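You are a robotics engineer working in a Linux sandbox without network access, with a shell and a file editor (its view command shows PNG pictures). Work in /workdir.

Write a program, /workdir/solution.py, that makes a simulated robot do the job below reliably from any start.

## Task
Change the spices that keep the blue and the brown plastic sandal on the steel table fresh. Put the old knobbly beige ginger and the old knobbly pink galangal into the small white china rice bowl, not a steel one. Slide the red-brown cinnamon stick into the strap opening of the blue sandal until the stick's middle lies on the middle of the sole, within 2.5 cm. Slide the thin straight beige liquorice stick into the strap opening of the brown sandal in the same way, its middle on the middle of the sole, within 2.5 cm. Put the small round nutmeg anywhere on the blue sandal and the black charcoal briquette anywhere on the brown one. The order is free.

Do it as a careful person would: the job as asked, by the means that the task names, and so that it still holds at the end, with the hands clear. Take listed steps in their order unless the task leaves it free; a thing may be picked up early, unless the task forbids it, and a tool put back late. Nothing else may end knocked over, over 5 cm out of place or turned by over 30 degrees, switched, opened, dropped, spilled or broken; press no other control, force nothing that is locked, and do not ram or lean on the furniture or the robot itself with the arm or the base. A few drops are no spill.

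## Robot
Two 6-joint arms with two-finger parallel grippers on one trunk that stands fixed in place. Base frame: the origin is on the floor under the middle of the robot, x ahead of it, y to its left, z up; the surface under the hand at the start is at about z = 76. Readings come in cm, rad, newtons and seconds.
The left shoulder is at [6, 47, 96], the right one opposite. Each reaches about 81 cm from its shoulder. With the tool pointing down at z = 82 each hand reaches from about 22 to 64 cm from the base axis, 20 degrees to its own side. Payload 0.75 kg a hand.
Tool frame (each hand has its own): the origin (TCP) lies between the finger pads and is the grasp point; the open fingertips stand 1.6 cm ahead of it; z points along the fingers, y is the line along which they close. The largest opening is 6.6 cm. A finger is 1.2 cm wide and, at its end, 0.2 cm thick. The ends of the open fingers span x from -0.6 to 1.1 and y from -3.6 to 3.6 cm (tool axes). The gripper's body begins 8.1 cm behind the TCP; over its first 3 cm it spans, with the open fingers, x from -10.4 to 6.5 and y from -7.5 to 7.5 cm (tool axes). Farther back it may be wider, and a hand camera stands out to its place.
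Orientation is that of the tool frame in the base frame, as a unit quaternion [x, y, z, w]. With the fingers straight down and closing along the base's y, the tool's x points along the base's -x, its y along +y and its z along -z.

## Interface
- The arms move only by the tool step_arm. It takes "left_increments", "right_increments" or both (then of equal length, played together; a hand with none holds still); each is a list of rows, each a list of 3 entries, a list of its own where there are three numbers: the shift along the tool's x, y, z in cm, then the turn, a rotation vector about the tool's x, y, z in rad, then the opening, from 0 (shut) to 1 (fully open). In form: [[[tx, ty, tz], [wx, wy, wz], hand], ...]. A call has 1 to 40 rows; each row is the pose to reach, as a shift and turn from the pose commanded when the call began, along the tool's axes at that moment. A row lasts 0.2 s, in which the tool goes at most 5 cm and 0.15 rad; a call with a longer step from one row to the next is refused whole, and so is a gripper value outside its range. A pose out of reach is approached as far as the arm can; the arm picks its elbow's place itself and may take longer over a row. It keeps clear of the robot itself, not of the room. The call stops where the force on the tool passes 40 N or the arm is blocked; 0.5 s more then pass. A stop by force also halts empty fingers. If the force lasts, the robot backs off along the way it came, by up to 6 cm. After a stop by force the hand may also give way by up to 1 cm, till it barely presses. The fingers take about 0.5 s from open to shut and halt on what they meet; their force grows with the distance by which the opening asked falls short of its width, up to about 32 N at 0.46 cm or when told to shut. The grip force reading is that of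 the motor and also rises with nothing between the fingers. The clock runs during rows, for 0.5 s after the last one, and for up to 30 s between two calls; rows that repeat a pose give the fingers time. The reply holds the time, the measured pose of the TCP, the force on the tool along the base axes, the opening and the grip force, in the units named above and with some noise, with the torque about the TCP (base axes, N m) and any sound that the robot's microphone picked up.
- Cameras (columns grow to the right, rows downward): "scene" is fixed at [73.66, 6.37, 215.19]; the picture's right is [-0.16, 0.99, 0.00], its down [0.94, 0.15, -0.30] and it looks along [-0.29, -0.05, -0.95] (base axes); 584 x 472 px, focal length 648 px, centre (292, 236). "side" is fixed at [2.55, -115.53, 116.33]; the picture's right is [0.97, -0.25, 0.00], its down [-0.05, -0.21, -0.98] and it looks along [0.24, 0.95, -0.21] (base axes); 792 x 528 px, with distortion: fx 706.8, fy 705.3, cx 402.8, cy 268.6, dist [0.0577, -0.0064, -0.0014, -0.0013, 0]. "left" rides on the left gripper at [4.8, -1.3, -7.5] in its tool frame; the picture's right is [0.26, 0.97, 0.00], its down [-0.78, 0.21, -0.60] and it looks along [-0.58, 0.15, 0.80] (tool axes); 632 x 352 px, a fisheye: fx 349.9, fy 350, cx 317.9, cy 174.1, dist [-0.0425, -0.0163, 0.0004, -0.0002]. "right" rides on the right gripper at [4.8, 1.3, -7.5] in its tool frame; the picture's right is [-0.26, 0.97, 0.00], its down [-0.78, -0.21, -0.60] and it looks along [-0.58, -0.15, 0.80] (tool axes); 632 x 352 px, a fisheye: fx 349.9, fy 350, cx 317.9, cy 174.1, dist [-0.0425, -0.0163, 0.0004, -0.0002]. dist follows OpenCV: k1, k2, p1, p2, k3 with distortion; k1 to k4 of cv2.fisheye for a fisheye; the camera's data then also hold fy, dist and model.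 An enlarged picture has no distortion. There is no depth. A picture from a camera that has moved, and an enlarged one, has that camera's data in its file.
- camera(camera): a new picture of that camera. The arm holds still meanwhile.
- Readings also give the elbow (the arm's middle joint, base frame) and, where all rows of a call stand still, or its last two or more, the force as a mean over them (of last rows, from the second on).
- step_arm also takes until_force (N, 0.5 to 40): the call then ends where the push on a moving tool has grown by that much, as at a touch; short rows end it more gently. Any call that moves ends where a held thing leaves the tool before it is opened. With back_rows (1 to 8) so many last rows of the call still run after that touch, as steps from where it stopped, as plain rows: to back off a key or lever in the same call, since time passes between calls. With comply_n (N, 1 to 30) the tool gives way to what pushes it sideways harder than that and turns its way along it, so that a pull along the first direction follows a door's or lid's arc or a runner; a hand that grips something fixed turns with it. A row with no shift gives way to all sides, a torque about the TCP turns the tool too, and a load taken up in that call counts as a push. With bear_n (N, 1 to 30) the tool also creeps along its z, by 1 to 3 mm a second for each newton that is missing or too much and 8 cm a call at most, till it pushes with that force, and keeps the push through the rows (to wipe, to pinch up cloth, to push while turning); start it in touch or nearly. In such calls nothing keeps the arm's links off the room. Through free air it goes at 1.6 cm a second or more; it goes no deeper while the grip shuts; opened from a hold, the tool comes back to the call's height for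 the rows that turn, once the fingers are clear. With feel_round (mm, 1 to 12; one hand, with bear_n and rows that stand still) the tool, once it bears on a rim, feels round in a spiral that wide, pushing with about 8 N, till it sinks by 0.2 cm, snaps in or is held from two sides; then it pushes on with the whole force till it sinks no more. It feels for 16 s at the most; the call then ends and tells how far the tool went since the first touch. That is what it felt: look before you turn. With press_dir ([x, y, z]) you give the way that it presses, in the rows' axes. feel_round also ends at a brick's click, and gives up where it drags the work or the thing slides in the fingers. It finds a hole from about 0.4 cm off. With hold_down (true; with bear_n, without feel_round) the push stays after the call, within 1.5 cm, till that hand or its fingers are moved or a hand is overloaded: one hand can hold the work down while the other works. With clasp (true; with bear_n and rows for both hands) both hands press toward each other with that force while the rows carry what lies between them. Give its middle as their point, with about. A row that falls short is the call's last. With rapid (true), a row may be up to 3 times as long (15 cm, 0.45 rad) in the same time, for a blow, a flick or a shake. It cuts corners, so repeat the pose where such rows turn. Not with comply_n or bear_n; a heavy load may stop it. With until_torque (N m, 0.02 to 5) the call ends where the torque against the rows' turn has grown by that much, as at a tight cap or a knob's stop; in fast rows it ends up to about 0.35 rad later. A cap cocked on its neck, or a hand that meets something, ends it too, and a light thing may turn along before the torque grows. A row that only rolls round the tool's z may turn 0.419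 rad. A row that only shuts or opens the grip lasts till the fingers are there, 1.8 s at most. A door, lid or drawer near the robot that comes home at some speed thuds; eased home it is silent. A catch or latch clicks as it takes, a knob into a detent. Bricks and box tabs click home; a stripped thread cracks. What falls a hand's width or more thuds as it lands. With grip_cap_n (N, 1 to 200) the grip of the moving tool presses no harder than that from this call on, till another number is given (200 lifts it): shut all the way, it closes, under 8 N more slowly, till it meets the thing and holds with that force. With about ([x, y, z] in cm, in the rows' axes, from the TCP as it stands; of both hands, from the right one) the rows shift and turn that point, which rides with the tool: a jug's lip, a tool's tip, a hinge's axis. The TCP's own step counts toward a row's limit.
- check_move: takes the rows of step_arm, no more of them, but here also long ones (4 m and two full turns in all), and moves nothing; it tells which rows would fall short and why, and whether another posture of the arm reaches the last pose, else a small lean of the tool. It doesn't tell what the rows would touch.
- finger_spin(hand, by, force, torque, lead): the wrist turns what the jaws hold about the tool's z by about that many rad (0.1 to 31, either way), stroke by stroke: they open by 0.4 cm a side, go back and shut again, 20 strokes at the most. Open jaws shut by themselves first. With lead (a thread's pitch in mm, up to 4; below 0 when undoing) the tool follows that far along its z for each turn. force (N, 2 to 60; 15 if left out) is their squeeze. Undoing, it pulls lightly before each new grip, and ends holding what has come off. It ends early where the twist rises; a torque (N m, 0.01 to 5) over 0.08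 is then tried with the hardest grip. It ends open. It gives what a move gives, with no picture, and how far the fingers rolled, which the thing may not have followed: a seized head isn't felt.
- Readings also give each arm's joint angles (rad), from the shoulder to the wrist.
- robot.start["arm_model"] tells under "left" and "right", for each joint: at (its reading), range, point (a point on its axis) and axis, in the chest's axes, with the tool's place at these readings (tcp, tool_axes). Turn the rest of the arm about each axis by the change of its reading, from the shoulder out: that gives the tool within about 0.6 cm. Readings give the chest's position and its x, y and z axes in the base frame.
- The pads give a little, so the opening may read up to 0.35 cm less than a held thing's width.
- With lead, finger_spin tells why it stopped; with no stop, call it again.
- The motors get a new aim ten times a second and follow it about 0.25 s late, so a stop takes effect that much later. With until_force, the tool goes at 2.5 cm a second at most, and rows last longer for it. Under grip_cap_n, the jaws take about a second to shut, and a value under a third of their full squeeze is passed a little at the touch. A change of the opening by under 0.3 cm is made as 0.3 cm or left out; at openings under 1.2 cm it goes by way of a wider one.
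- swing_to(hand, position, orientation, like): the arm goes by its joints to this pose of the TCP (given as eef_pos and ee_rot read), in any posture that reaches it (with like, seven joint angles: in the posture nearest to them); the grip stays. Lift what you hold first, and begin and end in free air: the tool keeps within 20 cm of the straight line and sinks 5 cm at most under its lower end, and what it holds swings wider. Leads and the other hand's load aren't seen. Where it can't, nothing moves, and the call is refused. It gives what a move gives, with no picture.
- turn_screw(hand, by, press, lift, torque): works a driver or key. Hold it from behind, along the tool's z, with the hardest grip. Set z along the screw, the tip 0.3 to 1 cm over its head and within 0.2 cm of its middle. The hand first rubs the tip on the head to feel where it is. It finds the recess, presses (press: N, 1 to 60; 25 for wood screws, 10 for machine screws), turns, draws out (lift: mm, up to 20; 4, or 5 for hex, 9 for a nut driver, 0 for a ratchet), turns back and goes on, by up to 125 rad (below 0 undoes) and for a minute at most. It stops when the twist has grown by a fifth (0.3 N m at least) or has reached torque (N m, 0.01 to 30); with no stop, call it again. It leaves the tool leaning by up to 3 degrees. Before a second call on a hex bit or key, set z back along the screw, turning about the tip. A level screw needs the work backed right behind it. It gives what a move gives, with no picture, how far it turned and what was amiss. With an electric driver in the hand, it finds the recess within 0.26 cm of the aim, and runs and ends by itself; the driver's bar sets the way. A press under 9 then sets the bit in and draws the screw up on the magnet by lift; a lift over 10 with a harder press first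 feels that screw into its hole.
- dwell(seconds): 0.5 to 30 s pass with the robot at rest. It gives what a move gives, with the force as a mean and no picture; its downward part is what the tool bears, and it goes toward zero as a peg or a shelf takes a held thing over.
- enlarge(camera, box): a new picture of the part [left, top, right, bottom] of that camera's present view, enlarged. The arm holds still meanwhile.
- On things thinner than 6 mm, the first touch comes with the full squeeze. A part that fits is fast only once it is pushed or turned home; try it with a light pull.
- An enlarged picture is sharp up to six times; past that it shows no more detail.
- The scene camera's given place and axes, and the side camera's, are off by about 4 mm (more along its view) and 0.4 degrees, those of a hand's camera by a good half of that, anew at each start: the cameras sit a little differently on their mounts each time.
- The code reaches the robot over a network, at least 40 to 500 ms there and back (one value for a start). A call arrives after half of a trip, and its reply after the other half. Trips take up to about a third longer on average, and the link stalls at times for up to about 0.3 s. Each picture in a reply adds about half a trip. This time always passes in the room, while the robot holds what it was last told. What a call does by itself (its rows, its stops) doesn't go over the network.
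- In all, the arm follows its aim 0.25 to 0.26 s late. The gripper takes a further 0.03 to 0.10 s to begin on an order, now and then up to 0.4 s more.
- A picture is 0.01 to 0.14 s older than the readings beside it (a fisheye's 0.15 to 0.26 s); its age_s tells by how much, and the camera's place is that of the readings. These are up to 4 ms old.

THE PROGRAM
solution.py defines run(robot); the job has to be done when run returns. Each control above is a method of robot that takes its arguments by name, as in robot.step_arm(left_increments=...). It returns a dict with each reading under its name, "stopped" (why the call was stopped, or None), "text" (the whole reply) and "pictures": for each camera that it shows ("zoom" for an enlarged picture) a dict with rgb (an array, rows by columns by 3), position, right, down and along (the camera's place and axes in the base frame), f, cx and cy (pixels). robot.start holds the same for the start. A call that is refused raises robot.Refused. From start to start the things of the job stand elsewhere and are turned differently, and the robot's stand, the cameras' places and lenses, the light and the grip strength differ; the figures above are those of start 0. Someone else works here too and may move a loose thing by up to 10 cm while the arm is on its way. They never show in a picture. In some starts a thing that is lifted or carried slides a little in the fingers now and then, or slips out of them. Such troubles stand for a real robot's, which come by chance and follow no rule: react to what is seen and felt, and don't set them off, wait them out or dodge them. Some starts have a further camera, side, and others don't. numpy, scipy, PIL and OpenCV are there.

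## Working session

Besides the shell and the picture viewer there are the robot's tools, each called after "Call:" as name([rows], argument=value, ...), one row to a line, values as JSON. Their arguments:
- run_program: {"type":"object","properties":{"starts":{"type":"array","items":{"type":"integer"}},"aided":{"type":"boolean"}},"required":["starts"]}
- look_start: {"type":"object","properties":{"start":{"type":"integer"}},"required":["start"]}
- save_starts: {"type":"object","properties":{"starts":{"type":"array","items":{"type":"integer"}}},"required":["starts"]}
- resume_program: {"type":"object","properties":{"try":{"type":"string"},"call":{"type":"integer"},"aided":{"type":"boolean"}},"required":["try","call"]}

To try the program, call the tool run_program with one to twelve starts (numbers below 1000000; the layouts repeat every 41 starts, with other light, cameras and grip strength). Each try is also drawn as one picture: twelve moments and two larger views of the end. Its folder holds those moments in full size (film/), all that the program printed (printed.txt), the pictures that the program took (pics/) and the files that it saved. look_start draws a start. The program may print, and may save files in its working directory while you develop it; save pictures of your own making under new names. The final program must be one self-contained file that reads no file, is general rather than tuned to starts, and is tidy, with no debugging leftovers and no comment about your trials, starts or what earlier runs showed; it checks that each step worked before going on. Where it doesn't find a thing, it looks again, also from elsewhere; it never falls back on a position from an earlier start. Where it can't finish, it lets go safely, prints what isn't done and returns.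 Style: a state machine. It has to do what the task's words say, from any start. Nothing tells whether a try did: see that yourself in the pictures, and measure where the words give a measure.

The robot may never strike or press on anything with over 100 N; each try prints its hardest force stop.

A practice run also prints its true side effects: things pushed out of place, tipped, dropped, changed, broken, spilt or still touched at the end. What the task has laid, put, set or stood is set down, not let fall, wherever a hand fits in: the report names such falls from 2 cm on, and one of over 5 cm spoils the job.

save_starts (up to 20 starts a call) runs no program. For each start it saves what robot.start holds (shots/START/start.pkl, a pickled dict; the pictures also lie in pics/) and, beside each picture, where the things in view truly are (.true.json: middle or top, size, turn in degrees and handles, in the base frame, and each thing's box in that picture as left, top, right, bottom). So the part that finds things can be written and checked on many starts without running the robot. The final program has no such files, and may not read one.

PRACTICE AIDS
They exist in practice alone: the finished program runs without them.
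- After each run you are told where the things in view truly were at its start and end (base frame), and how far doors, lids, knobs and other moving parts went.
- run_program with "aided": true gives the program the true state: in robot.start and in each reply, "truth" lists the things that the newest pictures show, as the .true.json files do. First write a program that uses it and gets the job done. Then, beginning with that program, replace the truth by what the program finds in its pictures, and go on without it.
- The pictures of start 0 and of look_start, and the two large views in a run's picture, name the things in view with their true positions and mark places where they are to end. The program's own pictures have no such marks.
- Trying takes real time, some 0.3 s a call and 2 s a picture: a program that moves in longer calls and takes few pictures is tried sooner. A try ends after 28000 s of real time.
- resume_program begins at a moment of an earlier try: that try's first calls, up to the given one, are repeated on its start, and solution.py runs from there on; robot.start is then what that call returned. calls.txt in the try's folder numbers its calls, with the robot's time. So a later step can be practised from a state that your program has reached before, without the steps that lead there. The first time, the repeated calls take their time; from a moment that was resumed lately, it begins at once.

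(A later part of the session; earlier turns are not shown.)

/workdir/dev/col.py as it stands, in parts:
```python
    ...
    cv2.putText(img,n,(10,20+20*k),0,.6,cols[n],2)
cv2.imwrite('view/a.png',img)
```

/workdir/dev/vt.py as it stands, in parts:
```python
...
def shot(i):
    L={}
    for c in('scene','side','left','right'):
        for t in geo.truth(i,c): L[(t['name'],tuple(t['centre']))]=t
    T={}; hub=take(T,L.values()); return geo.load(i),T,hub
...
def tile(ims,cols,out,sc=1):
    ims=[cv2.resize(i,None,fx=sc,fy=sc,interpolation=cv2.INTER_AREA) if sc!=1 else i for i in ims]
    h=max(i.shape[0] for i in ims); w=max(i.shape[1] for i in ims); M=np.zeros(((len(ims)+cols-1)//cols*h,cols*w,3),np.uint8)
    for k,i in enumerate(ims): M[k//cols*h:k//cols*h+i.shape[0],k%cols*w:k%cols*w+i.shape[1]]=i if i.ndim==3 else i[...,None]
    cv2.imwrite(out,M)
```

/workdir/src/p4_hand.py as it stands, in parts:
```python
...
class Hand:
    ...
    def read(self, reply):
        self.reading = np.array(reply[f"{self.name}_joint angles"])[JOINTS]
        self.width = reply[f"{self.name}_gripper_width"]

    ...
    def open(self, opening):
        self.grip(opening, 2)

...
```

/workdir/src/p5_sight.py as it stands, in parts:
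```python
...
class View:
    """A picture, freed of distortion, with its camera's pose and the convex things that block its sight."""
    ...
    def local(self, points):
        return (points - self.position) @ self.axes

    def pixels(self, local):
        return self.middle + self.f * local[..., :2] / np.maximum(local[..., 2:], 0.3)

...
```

```bash
cd /workdir && cat src/p6_eyes.py src/p7_job.py
```

```text
# ------------------------------------------------------------------------------------------------
# Finding things
# ------------------------------------------------------------------------------------------------

def arm_hulls(arm, q, opening, load=None, whole=True):
    """The fingers and their load, or the whole arm, as convex sets of points."""
    pos, rot, elbow, wrist = arm.frames(q)
    parts = [np.column_stack([(arm.FINGER[:, :3] + (0, opening / 2, 0)) * (1, side, 1), arm.FINGER[:, 3]])
             for side in (-1, 1)]
    parts += [] if load is None else [load + (0, 0, 0, 0.5)]
    parts += [arm.body[:14], arm.body[13:15], arm.body[15:]] if whole else []
    hulls = [globes(pos + apply(rot, part[:, :3]), part[:, 3] + (1.2 if whole else 0.2)) for part in parts]
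    return hulls + ([globes([wrist, elbow], 5.0), globes([elbow, arm.shoulder], 5.5)] if whole else [])


def border(low, high, inset, height):
    """Points along the edge of a level rectangle."""
    (x0, y0), (x1, y1) = np.add(low[:2], inset), np.subtract(high[:2], inset)
    corners = np.array([(x0, y0, height), (x1, y0, height), (x1, y1, height), (x0, y1, height), (x0, y0, height)])
    return np.vstack([np.linspace(a, b, 12, endpoint=False) for a, b in zip(corners, corners[1:])]) + TABLE * UP


def find_wheel(view):
    """Where the press's wheel stands: its green rim and both machines' base plates must fit at once."""
    green, blue = np.float32(view.colour(*GREEN)), np.float32(view.colour(*BLUE))
    rim = np.roll(circle(48), 2, 1)
    probes = [(green, *[rim * (WHEEL_RADIUS + d) + WHEEL_HEIGHT * UP for d in (0, 2.2)])]
    for image, parts, at in ((green, PRESS, (0, 0)), (blue, SHAVER, SHAVER_FROM_WHEEL)):
        probes += [(image, *[border(*parts["boxes"][0], sign * d, 1.0) + (*at, 0) for sign in (1, -1)]) for d in (0.5, 1.2)]
    shifts = grid((40, -30), (90, 70), 0.6)
    for _ in range(2):
        score = np.mean([view.sample(image, inner, shifts).mean((1, 2)) - view.sample(image, outer, shifts).mean((1, 2))
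                         for image, inner, outer in probes], 0)
        wheel = shifts[np.argmax(score)]
        shifts = grid(wheel - 0.8, wheel + 0.8, 0.1)
    return wheel, score.max()


def floor_under(thing, things):
    """The height of what bears a thing at this spot: the bowl, a sole or the table."""
    for other in things:
        if other.name == "bowl" and in_bowl(thing, other):
            return TABLE + 1.3
        if other.name in SANDALS and sole_gap(other, thing.x, thing.y) < 0:
            return SOLE
    return TABLE


def landmarks(thing):
    if thing.name in SANDALS:
        return np.array([(*thing.to_world(along), SOLE) for along in (-8, 8)])
    return np.array([(thing.x, thing.y, BOWL_RIM) if thing.name == "bowl" else thing.centre])


class Eyes:
    """Takes the pictures, finds the things in them and ties each hand's camera to the scene camera."""

    ORDER = SANDALS + ("bowl",) + STICKS + ROOTS + ("charcoal", "nutmeg")
    DOUBT = np.append(np.radians([0.5, 0.6, 0.6, 2.5, 2.5, 2.5]), [1.0, 1.0, 0.4])  # joint offsets, shift

    def __init__(self, robot, hands):
        self.robot, self.hands = robot, hands
        self.wheel, self.machines, self.loads = None, [], {}
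        self.sightings = {name: [] for name in hands}

    def find_machines(self):
        """Tells whether one of the cameras shows where the machines stand."""
        for camera in ("scene", "scene", "left", "right"):
            wheel, score = find_wheel(View(self.robot.camera(camera=camera)["pictures"][camera]))
            if score > 0.15:
                self.wheel = wheel
                self.machines = machine_hulls(dict(PRESS, discs=[]), wheel) + machine_hulls(SHAVER, wheel + SHAVER_FROM_WHEEL)
                return True
        return False

    def blockers(self, looking=None):
        return self.machines + [hull for name, hand in self.hands.items() for hull in
                                arm_hulls(hand.arm, hand.q, hand.width, self.loads.get(name), hand is not looking)]

    def scene(self, box=None):
        """A view from the scene camera, or an enlarged part of it, without the floor before the table."""
        picture = self.robot.camera(camera="scene")["pictures"]["scene"] if box is None \
            else self.robot.enlarge(camera="scene", box=box)["pictures"]["zoom"]
        view = View(picture, self.blockers())
        view.valid *= 1 - view.cover([combinations((-60, self.wheel[0] - TABLE_EDGE_FROM_WHEEL), (-150, 150), [TABLE]).T])
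        return view

    def zoom(self, view, thing):
        """An enlarged view round a thing in a view from the scene camera."""
        size = np.array(view.valid.shape[::-1])
        corner = np.clip(view.pixels(view.local(landmarks(thing).mean(0))) - size / 6, 0, size - size // 3).astype(int)
        return self.scene([*map(int, corner), *map(int, corner + size // 3)])

    def from_hand(self, hand):
        """A view from a hand's camera, placed by that hand's corrected joint angles."""
        view = View(self.robot.camera(camera=hand.name)["pictures"][hand.name])
        pos, rot = hand.nominal.pose(hand.reading)
        view.mount = (view.position - pos) @ rot, rot.T @ view.axes
        self.place_view(view, hand)
        return view

    def place_view(self, view, hand):
        pos, rot = hand.pose
        view.position, view.axes, view.blockers = pos + rot @ view.mount[0], rot @ view.mount[1], self.blockers(hand)

    @staticmethod
    def near(views, thing, others, reach=2.5, swing=0.4):
        """The best match for a thing close to where it is thought to be."""
        return fit([Evidence(view, thing, others) for view in views], thing, thing.xy - reach, thing.xy + reach, swing)[0]

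    def anywhere(self, views, name, others):
        """The best match for a thing on the whole table."""
        low, high = self.wheel + (0.5 - TABLE_EDGE_FROM_WHEEL, -72), self.wheel + (26, 24)
        matches = []
        for fallen in (False, True)[:1 + (name == "charcoal")]:
            guess = Thing(name, *(low + high) / 2, fallen=fallen)
            for match in fit([Evidence(view, guess, others) for view in views], guess, low, high, np.pi, 3):
                if name in GOAL and match.score > 0.1:
                    match = self.near(views, replace(match.thing, floor=floor_under(match.thing, others)), others, 1.8)
                matches.append(match)
        return max(matches, key=lambda m: m.score - 0.1 * m.thing.fallen)

    def survey(self, known, view=None):
        """All things that the scene camera (or this view) shows, and those known to lie where it cannot see."""
        zooms, view = view is None, view or self.scene()
        found, close = {}, {}
        for name in filter(known.__contains__, self.ORDER):
            close[name] = match = self.near([view], known[name], {**known, **found}.values())
            if match.found and norm(match.thing.xy - known[name].xy) < 1.0:
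                found[name] = match.thing
        for name in self.ORDER:
            if name not in found:
                match = self.anywhere([view], name, found.values())
                if name in close and close[name].score + 0.15 > match.score:
                    match = close[name]
                if zooms and not match.found and match.score > 0.1:
                    match = self.near([self.zoom(view, match.thing)], match.thing, found.values(), 1.8)
                if match.found:
                    found[name] = match.thing
                elif name in known and known[name].sure and not close[name].refutes:
                    found[name] = known[name]
        return found

    def calibrate(self, hand, things):
        """Corrects a hand by where its camera sees the things that the scene camera has found."""
        view, earlier = self.from_hand(hand), self.sightings[hand.name]
        for reach in (4.5, 1.5):
            seen, sightings = [], []
            for name in filter(things.__contains__, self.ORDER):
                match = self.near([view], things[name], seen, reach, 0.2)
                if match.found:
                    seen.append(match.thing)
                if match.found and match.seen > 0.65:
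                    rays = view.local(landmarks(match.thing)) @ view.mount[1].T
                    sightings += [(hand.reading, view.mount[0], ray / norm(ray), mark)
                                  for ray, mark in zip(rays, landmarks(things[name]))]
            self.sightings[hand.name] = earlier + sightings
            self.adjust(hand)
            self.place_view(view, hand)
        return view

    def adjust(self, hand):
        """The small joint offsets and the shift of an arm that best explain all of its sightings."""
        if not self.sightings[hand.name]:
            return
        readings, eyes, rays, marks = map(np.array, zip(*self.sightings[hand.name]))

        def errors(values):
            pos, rot = hand.corrected_arm(values[:6], values[6:]).pose(readings + values[:6])
            offs = marks - pos - apply(rot, eyes)
            misses = np.cross(offs, apply(rot, rays)) / (0.15 + 0.005 * norm(offs))[:, None]
            return np.append(misses / (1 + norm(misses)[:, None] ** 2 / 4) ** 0.25, values / self.DOUBT)

        values = least_squares(errors, np.zeros(9), x_scale=self.DOUBT).x
        hand.correct(values[:6], values[6:])


# ------------------------------------------------------------------------------------------------
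# The state machine
# ------------------------------------------------------------------------------------------------

class State(enum.Enum):
    START = enum.auto()
    SURVEY = enum.auto()
    CALIBRATE = enum.auto()
    CHOOSE = enum.auto()
    APPROACH = enum.auto()
    AIM = enum.auto()
    GRASP = enum.auto()
    CARRY = enum.auto()
    CHECK_GOAL = enum.auto()
    PLACE = enum.auto()
    RECOVER = enum.auto()
    WITHDRAW = enum.auto()
    FINISHED = enum.auto()


def in_place(thing, things):
    """Whether a thing lies where the task wants it, with some margin for the cameras' errors."""
    goal = things.get(GOAL[thing.name])
    if goal is None:
        return False
    if thing.name in ROOTS:
        return in_bowl(thing, goal)
    if thing.name in STICKS:
        along, across = goal.to_local(thing.xy)
        nose = along + thing.shape.length / 2 * abs(thing.axis @ goal.axis)
        return np.hypot(along, across) < 2.1 and nose > STRAP_FROM + 0.4
    return sole_gap(goal, thing.x, thing.y) < -0.8


class Job:
    """Each state is a method of the same name that does its step, checks it and names the next state."""

    TRIES = 6
    BEFORE = {"liquorice": ("galangal",), "cinnamon": ("ginger",), "nutmeg": ("ginger", "cinnamon"),
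              "charcoal": ("galangal", "liquorice")}

    def __init__(self, robot):
        self.hands = {name: Hand(robot, name) for name in ("left", "right")}
        self.eyes = Eyes(robot, self.hands)
        self.things, self.tries = {}, dict.fromkeys(GOAL, 0)
        self.machines = self.plan = self.name = self.hand = None
        self.calibrated = False

    def run(self):
        state = State.START
        while state is not State.FINISHED:
            try:
                state = getattr(self, state.name.lower())()
            except Interrupted as reason:
                print(f"{state.name.lower()} interrupted: {reason}")
                state = State.RECOVER
        undone = self.undone()
        print("not done: " + ", ".join(undone) if undone else "all six things are in place")

    # What the states share

    @property
    def thing(self):
        return self.things[self.name]

    def undone(self):
        return [n for n in GOAL if n not in self.things or not in_place(self.things[n], self.things)]

    def map_machines(self):
        self.machines = Space()
        self.machines.add_machine(PRESS, self.eyes.wheel)
        self.machines.add_machine(SHAVER, self.eyes.wheel + SHAVER_FROM_WHEEL)
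        self.machines.add_machine({"boxes": [PLATFORM]}, (0, 0))

    def space(self, hand, without=None, parked=True):
        """The free space of one hand; the other one is parked or stays where it is."""
        space = Space(self.machines.grid)
        other, = (h for h in self.hands.values() if h is not hand)
        space.add_arm(other.arm, self.park_angles(other) if parked else other.q)
        bowl = self.things.get("bowl")
        for name, thing in self.things.items():
            if name != without and not (name in ROOTS and bowl and in_bowl(thing, bowl)):
                space.add_thing(thing)
        return space

    def planner(self, name, hands):
        return Planner([h.arm for h in hands], {h.name: self.space(h, name) for h in hands}, self.things,
                       self.eyes.wheel[0] - TABLE_EDGE_FROM_WHEEL)

    @staticmethod
    def park_angles(hand):
        side = -hand.arm.sign
        return hand.arm.solve(np.array([24, 43 * side, 103.0]), turn(2, side * np.radians(60)) @ FINGERS_DOWN)[0]

    def travel(self, hand, goal, space, load=None):
        """Moves through free space, the slower the less room there is.  Tells whether there was a way."""
        opening = hand.width if load is not None else hand.opening
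        path = Wayfinder(space, hand.arm, opening, load).find(hand.q, goal)
        if path is not None:
            room = ndimage.minimum_filter1d(space.clearance(hand.arm, path, opening, load), 9)
            hand.follow(path, np.clip(0.7 + 0.7 * room, 0.8, 3.5 if load is None else 2.6))
        return path is not None

    def park(self, hand, parked=True):
        goal = self.park_angles(hand)
        if hand.miss(goal) > 3 and not self.travel(hand, goal, self.space(hand, None, parked)):
            hand.follow(np.array(hand.trail[::-1]) + hand.offset, 1.2)
        hand.trail = [hand.reading]

    def holds(self):
        return 0.45 * self.thing.shape.width < self.hand.width < self.plan.grasp.opening - 0.15

    # The states

    def start(self):
        """Finds the machines and takes both hands out of the scene camera's view."""
        self.eyes.find_machines()
        self.map_machines()
        for hand in self.hands.values():
            self.hand = hand
            hand.align()
            self.park(hand, parked=False)
        return State.SURVEY

    def survey(self):
        """Finds all things with the scene camera."""
        self.things = self.eyes.survey(self.things)
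        return State.CHOOSE if self.calibrated else State.CALIBRATE

    def calibrate(self):
        """Shows the things to each hand's camera, to learn where that hand truly is."""
        self.calibrated = True
        middle = self.eyes.wheel[1] - 27
        for hand in self.hands.values():
            self.hand, side, space = hand, -hand.arm.sign, self.space(hand)
            for pos, yaw in (((27, middle + 4 * side, 99), -5 * side), ((33, middle + 12 * side, 97), -50 * side)):
                q, ok = hand.arm.solve(np.array(pos, float), turn(2, np.radians(yaw)) @ FINGERS_DOWN)
                if ok and space.clearance(hand.arm, q, FULL_OPENING)[0] > 2 and self.travel(hand, q, space):
                    self.eyes.calibrate(hand, self.things)
            self.park(hand)
        return State.CHOOSE

    def choose(self):
        """Plans the next carry."""
        undone = self.undone()
        waiting = [n for n in undone if self.tries[n] < self.TRIES]
        for name in waiting:
            if any(n in waiting for n in self.BEFORE.get(name, ())):
                continue
            self.tries[name] += 1
            self.plan = self.planner(name, self.hands.values()).plan(self.things[name])
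            if self.plan:
                self.name, self.hand = name, self.hands[self.plan.arm.name]
                return State.APPROACH
            self.tries[name] = self.TRIES
            return State.CHOOSE
        return State.FINISHED

    def approach(self):
        """Takes the open hand to where it hovers before the grasp."""
        hand = self.hand
        hover = hand.line(*self.plan.grasp.route(self.thing))[-1]
        hand.opening = self.plan.grasp.opening
        if not self.travel(hand, hover, self.space(hand, self.name)):
            return State.WITHDRAW
        hand.settle(hover, 0.4)
        return State.AIM

    def aim(self):
        """Finds the thing with the hand's camera."""
        seen = self.eyes.look(self.hand, self.thing, self.things)
        if seen is None or norm(seen.xy - self.thing.xy) > 1.5:
            return State.WITHDRAW
        self.things[self.name] = seen
        return State.GRASP

    def grasp(self):
        """Goes down round the thing, shuts the fingers and lifts it."""
        hand, thing = self.hand, self.thing
        points, rots = self.plan.grasp.route(thing)
        self.descend(points, rots, 0.75 if self.name in STICKS else 0.0)
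        hand.shut(thing.shape.squeeze)
        if not self.holds():
            hand.open(self.plan.grasp.opening)
            hand.follow(hand.line(points, rots))
            return State.WITHDRAW
        hand.follow(hand.line(points, rots), 0.8)
        return State.CARRY if self.holds() else State.RECOVER

    def descend(self, points, rots, press):
        """Follows a route from its hover to its first pose and presses on by so many cm."""
        hand = self.hand
        near = points[0] + 0.6 * (points[1] - points[0]) / norm(points[1] - points[0])
        path = hand.line(np.vstack([near, points[1:]]), rots)[::-1]
        hand.follow(path, 0.9)
        hand.settle(path[-1])
        hand.touch_down(points[0], rots[0], press)

    def carry(self):
        """Takes the thing to where the hand hovers before setting it down."""
        hand = self.hand
        hover = hand.line(*self.plan.place.route(self.thing, self.plan.grasp))[-1]
        if not self.travel(hand, hover, self.space(hand, self.name), self.plan.grasp.load(self.thing)):
            return State.RECOVER
        hand.settle(hover, 0.4)
        return State.CHECK_GOAL if self.holds() else State.RECOVER

    def check_goal(self):
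        """Looks whether the bowl or sandal is still where it was."""
        if not self.plan.is_stop:
            self.eyes.look(self.hand, self.things[GOAL[self.name]], self.things)
        return State.PLACE

    def place(self):
        """Sets the thing down, or slides it in, lets go and leaves."""
        hand, thing, place = self.hand, self.thing, self.plan.place
        points, rots = place.route(thing, self.plan.grasp)
        into_bowl = self.name in ROOTS and not self.plan.is_stop
        self.descend(points, rots, 0.0 if into_bowl else 0.75)
        hand.open(max(release_opening(thing), hand.width + 1.2))
        self.things[self.name] = replace(thing, x=place.pos[0], y=place.pos[1], floor=place.floor,
                                         yaw=np.arctan2(place.rot[1, 0], place.rot[0, 0]))
        hand.follow(hand.line(points, rots), 0.8)
        self.eyes.look(hand, self.thing, self.things)
        return State.WITHDRAW

    def recover(self):
        """Lets go after a step that failed."""
        self.hand.open(max(self.hand.width + 1.5, 3.0))
        return State.WITHDRAW

    def withdraw(self):
        self.park(self.hand)
        self.hand.align()
        return State.SURVEY


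def run(robot):
    Job(robot).run()
```

```bash
cd /workdir && cat dev/build.sh dev/shim.py dev/vt.py dev/rp.py; cat /tmp/t5.py /tmp/t7.py /tmp/t2.py; ls runs | head -50
```

```text
#!/bin/bash
# build.sh truth|dev|final
cd /workdir
case $1 in
 truth) cat src/p[1-4]*.py dev/truth_eyes.py src/p7*.py dev/shim.py > solution.py;;
 dev) cat src/p[1-7]*.py dev/shim.py > solution.py;;
 final) cat src/p[1-7]*.py > solution.py;;
esac
python3 -c "import ast;ast.parse(open('solution.py').read())" && wc -l solution.py


# ---- development only: a record of all calls ----
import pickle as _pickle, time as _time, traceback as _traceback


class _Recorder:
    def __init__(self, robot):
        self.robot, self.start, self.Refused, self.log, self.count, self.job = robot, robot.start, robot.Refused, [], 0, None
        self.keep('start', {}, robot.start)

    def keep(self, call, args, reply):
        d = {k: v for k, v in reply.items() if k not in ('pictures', 'text')}
        d['pictures'] = {c: {k: v for k, v in p.items() if k != 'rgb'} for c, p in reply.get('pictures', {}).items()}
        d.update(call=call, args=args, index=self.count, state=getattr(self, 'state', None))
        if self.job:
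            j = self.job
            d.update(name=j.name, things={n: vars(t) for n, t in j.things.items()},
                     offsets={n: np.r_[h.offset, h.arm.shoulder - h.nominal.shoulder] for n, h in j.hands.items()},
                     before={n: (h.command, h.learnt.copy()) for n, h in j.hands.items()})
        self.log.append(d)
        self.count += 1
        return reply

    def __getattr__(self, name):
        if name not in ('step_arm', 'camera', 'enlarge', 'dwell', 'check_move', 'swing_to'):
        return lambda **a: self.keep(name, a, getattr(self.robot, name)(**a))


def run(robot):
    rec = _Recorder(robot)
    out = open('states.txt', 'w')
    for s in State:
        f = getattr(Job, s.name.lower(), None)
        if f and not hasattr(f, 'plain'):
            def wrapped(self, f=f, s=s):
                rec.state, t0 = s.name, _time.process_time()
                nxt = None
                try:
                    nxt = f(self)
                    return nxt
                finally:
                    h = self.hand
                    clock = [d['clock'] for d in rec.log if 'clock' in d][-1]
                    line = '%d t%.0f cpu%.1f %s->%s %s' % (rec.count - 1, clock, _time.process_time() - t0, s.name, nxt and nxt.name, self.name)
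                    if h:
                        line += ' %s %s w%.2f' % (h.name[0], h.arm.pose(h.q)[0].round(1), h.width)
                    if s.name == 'CHOOSE' and self.plan and nxt and nxt.name == 'APPROACH':
                        line += ' cost %.1f stop %s' % (self.plan.cost, self.plan.is_stop)
                    print(line, file=out, flush=True)
            wrapped.plain = f
            setattr(Job, s.name.lower(), wrapped)
    try:
        rec.job = Job(rec)
        rec.job.run()
    except Exception:
        _traceback.print_exc(file=out)
        print(_traceback.format_exc()[-1200:])
    finally:
        out.close()
        _pickle.dump(rec.log, open('log.pkl', 'wb'))
"""Vision test helpers."""
import sys,time,pickle,glob,os
sys.path.insert(0,'/workdir/dev')
exec(''.join(open(f).read() for f in sorted(glob.glob('/workdir/src/p[1-6]*.py'))))
import geo, data
np.set_printoptions(precision=2,suppress=True,linewidth=200)
NAMES={'ginger piece':'ginger','galangal piece':'galangal','cinnamon piece':'cinnamon','liquorice piece':'liquorice','nutmeg':'nutmeg','charcoal briquette':'charcoal','green-flowered rice bowl':'bowl'}
def take(T,lst):
    sand=[];hub=None
    for t in lst:
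        x,y,_=t['centre']
        if t['name'] in NAMES: n=NAMES[t['name']]; T[n]=Thing(n,x,y,np.radians(t['yaw']),t['foot_top_z'][0],n=='charcoal' and t['tilt']>45)
        if t['name']=='plastic sandal': sand.append(t)
        if t['name']=='sugar cane press wheel': hub=np.array([t['pivot'][0],t['pivot'][1]-1.2])
    first=not all(s in T for s in SANDALS)
    key=[(n,T[r if first else n].xy) for n,r in zip(SANDALS,('ginger','galangal'))]
    for t in sand:
        n=min(key,key=lambda k:norm(k[1]-t['centre'][:2]))[0]; T[n]=Thing(n,*t['centre'][:2],np.radians(t['yaw']))
    return hub
def shot(i):
    L={}
    for c in('scene','side','left','right'):
        for t in geo.truth(i,c): L[(t['name'],tuple(t['centre']))]=t
    T={}; hub=take(T,L.values()); return geo.load(i),T,hub
def draw(view,things,img=None,col=(0,255,0),k=1):
    img=cv2.resize(np.uint8(view.rgb[:,:,::-1]*255),None,fx=k,fy=k,interpolation=cv2.INTER_CUBIC) if img is None else img
    for t in things:
        p,_=view.outline(hull_of(t),80); uv=(view.pixels(view.local(p))+.5)*k-.5
        cv2.polylines(img,[np.int32(np.clip(uv,-3e3,3e3)*16)],True,col,1,cv2.LINE_AA,4)
        if t.name in SANDALS:
            cv2.circle(img,tuple(int(v) for v in np.clip(view.pixels(view.local(np.append(t.to_world(11),SOLE)))*k,-3e3,3e3)),3,col,-1)
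    return img
def tile(ims,cols,out,sc=1):
    ims=[cv2.resize(i,None,fx=sc,fy=sc,interpolation=cv2.INTER_AREA) if sc!=1 else i for i in ims]
    h=max(i.shape[0] for i in ims); w=max(i.shape[1] for i in ims); M=np.zeros(((len(ims)+cols-1)//cols*h,cols*w,3),np.uint8)
    for k,i in enumerate(ims): M[k//cols*h:k//cols*h+i.shape[0],k%cols*w:k%cols*w+i.shape[1]]=i if i.ndim==3 else i[...,None]
    cv2.imwrite(out,M)
"""Replays a recorded run's pictures through Eyes."""
exec(open('/workdir/dev/vt.py').read())
class Stub:
    def __init__(s,L): s.start=L[0]; s.pic=None
    def camera(s,camera): return {'pictures':{camera:data.rgb(s.pic)}}
    def enlarge(s,camera,box):
        p=data.rgb(s.pic); k=p['rgb'].shape[1]/(box[2]-box[0])
        return {'pictures':{'zoom':dict(p,rgb=cv2.resize(p['rgb'][box[1]:box[3],box[0]:box[2]],None,fx=k,fy=k),f=p['f']*k,cx=(p['cx']-box[0])*k,cy=(p['cy']-box[1])*k)}}
def replay(folder):
    L=data.run_log(folder); rob=Stub(L); hands={n:Hand(rob,n) for n in('left','right')}; eyes=Eyes(rob,hands); T={}; take(T,L[0]['truth'])
    rob.pic=L[0]['pictures']['scene']; eyes.find_machines()
    for d in L[1:]:
        if 'left_joint angles' in d:
            for h in hands.values(): h.read(d)
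        if d.get('truth'): take(T,d['truth'])
        if d['call']=='camera':
            rob.pic=d['pictures'][d['args']['camera']]
            yield d,eyes,hands,T
RUNS=sorted(glob.glob('/workdir/runs/00[568]_start*'))
exec(open('/workdir/dev/rp.py').read())
for f in RUNS[int(sys.argv[1])::2]:
    K={}; out=''; t0=time.time()
    for d,eyes,hands,T in replay(f):
        if d['args']['camera']!='scene': continue
        if d['name'] and d['name'] in K: K[d['name']]=replace(Thing(**d['things'][d['name']]),sure=False); 
        if d['name'] in K and len(K)>2 and 'md' in dir(): K[d['name']]=replace(K[d['name']],x=K[d['name']].x+md[0],y=K[d['name']].y+md[1])
        K=eyes.survey(K)
        md=np.median([K[n].xy-T[n].xy for n in K],0); o=''
        for n in T:
            if n not in K: o+=' MISS '+n[:3]+('(bowl)' if n in ROOTS and in_bowl(T[n],T['bowl']) else ''); continue
            e=norm(K[n].xy-T[n].xy-md); y=np.degrees(abs(wrap(K[n].yaw-T[n].yaw,2*np.pi if n in SANDALS else np.pi)))*(n not in('bowl','nutmeg','charcoal'))
            if (e>1.6 if n in ROOTS and in_bowl(T[n],T["bowl"]) else e>.6 or y>6) or K[n].fallen!=T[n].fallen: o+=' %s%s %.1f/%d'%(n[:3],'(bowl)' if n in ROOTS and in_bowl(T[n],T['bowl']) else '',e,y)
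        out+=' |'+o
    print(f[-11:],out,'%.0fs'%(time.time()-t0),flush=True)
exec(open('/workdir/dev/rp.py').read())
for f in RUNS[int(sys.argv[1])::2]:
    K={}; out=''; ims=[]; md=0
    for d,eyes,hands,T in replay(f):
        c=d['args']['camera']
        if c=='scene':
            if not K: K=eyes.survey({}); md=np.median([K[n].xy-T[n].xy for n in K],0); K0=dict(K); T0=dict(T)
            continue
        h=hands[c]
        if d['state']=='CALIBRATE':
            n0=len(eyes.sightings[c]); v=eyes.calibrate(h,K); out+=' %s%d'%(c[0],len(eyes.sightings[c])-n0); img=draw(v,K.values())
        else:
            S={n:(K0[n] if n in K0 and norm(t.xy-T0[n].xy)<.15 else replace(t,x=t.x+md[0],y=t.y+md[1])) for n,t in T.items()}
            n=d['name']; eyes.loads={}
            if d['state']=='CHECK_GOAL':
                t=S.pop(n); pos,rot=h.pose; b=t.balls()
                cen=np.array([t.x,t.y,t.floor+t.shape.height/2]); P=cen+b[:,:3]@turn(2,t.yaw).T
                eyes.loads[c]=np.column_stack([(P-pos)@rot,b[:,3]]); n=GOAL[n]
            v=eyes.from_hand(h); m=eyes.near([v],S[n],S.values()); e=m.thing.xy-S[n].xy
            y=np.degrees(abs(wrap(m.thing.yaw-S[n].yaw,np.pi)))
            out+=' %s:%s%s %.1f/%d q%.1f s%.1f'%(d['state'][0],c[0],n[:3],norm(e),y,m.quality,m.seen) if d['state'] in sys.argv[2] else ''
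            img=draw(v,[m.thing],draw(v,[S[n]],col=(0,0,255)))
            if d['state'] not in sys.argv[2]: continue
        for hh in arm_hulls(h.arm,h.q,h.width,eyes.loads.get(c),False):
            cs,_=cv2.findContours(v.cover([hh]),cv2.RETR_EXTERNAL,cv2.CHAIN_APPROX_SIMPLE); cv2.drawContours(img,cs,-1,(255,255,0),1)
        ims.append(img)
    tile(ims,4,'/workdir/view/h_%s.png'%f.split('/')[-1],.55)
    print(f[-11:],out.replace(' 0.',' .').replace('q0','q').replace('s0','s'),flush=True)
    if 'CAL' in sys.argv[2]: print('     ',*['%s %s %s'%(n[0],np.degrees(h.offset).round(1),(h.arm.shoulder-h.nominal.shoulder-np.append(md,0)).round(1)) for n,h in hands.items()])
exec(open('/workdir/dev/vt.py').read())
R={}
ORDER=SANDALS+('bowl',)+ROOTS+('charcoal',)+STICKS+('nutmeg',)
ims=[]
for i in map(int,sys.argv[1:]):
    t0=time.time()
    s,T,hub=shot(i); v=View(s['pictures']['scene']); w,sc=find_wheel(v)
    v.blockers=machine_hulls(dict(PRESS,discs=[]),w)+machine_hulls(SHAVER,w+SHAVER_FROM_WHEEL)
    for h in('left','right'): v.blockers+=arm_hulls(Arm(h,s),geo.qof(s,h),6.6)
    F={}; line=''; errs=[]
    for n in ORDER:
        t=replace(T[n],x=w[0]-10,y=w[1]-25,yaw=0)
        e=Evidence(v,t,F.values())
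        ms=fit([e],t,w+(-35,-69),w+(26,23),np.pi,3)
        good=[m for m in ms if norm(m.thing.xy-T[n].xy)<2.5 and (n not in SANDALS or abs(wrap(m.thing.yaw-T[n].yaw))<.5)]
        bad=[m for m in ms if not any(m is g for g in good) and (n in SANDALS or norm(m.thing.xy-T[n].xy)>4)]
        if good: F[n]=good[0].thing; errs.append(F[n].xy-T[n].xy)
        line+=' %s %s|%s'%(n[:3],'%.2f/%.1f'%(good[0].score,good[0].seen) if good else '--------','%.2f'%bad[0].score if bad else '----')
    errs=np.array(errs); md=np.median(errs,0)
    print('%2d'%i,'hub %.2f %.1f'%(sc,norm(w-hub-md)),line,'res %.1f'%norm(errs-md).max(),'%.0fs'%(time.time()-t0),flush=True)
003_start0
004_start0
004_start11
004_start22
005_start0
005_start1
005_start2
005_start3
006_start10
006_start13
006_start20
006_start3
006_start4
006_start5
006_start7
006_start8
007_start20
008_start10
008_start20
008_start22
009_start20
```

```bash
cd /workdir && cat > /tmp/b1.py <<'E'
exec(open('/workdir/dev/vt.py').read())
ims=[]
for i in range(31):
    s,T,hub=shot(i); v=View(s['pictures']['scene'])
    c=v.pixels(v.local(np.append(T['bowl'].xy,80))).round().astype(int)
    im=np.asarray(s['pictures']['scene']['rgb'])[c[1]-40:c[1]+40,c[0]-40:c[0]+40,::-1]
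    im=cv2.resize(im,None,fx=2.4,fy=2.4,interpolation=cv2.INTER_CUBIC); cv2.putText(im,str(i),(3,14),0,.5,(0,0,255)); ims.append(im)
tile(ims,8,'view/a.png')
E
python3 /tmp/b1.py; cat dev/data.py
```

```text
"""Pictures of recorded runs with their truth."""
import pickle,glob,os,cv2,numpy as np,json
def run_log(folder):
    L=pickle.load(open(folder+'/log.pkl','rb'))
    files=[f for f in sorted(glob.glob(folder+'/pics/*.png'),key=lambda f:int(os.path.basename(f).split('_')[0])) if not os.path.basename(f).startswith('000')]
    k=0
    for d in L:
        for c,p in d['pictures'].items():
            if d['call']=='start': p['file']=f'{folder}/pics/000_{c}.png'
            elif k<len(files): p['file']=files[k]; k+=1; assert p['file'].endswith(c+'.png'),(p['file'],c)
    return L
def rgb(p): return dict(p,rgb=np.ascontiguousarray(cv2.imread(p['file'])[:,:,::-1]))
```

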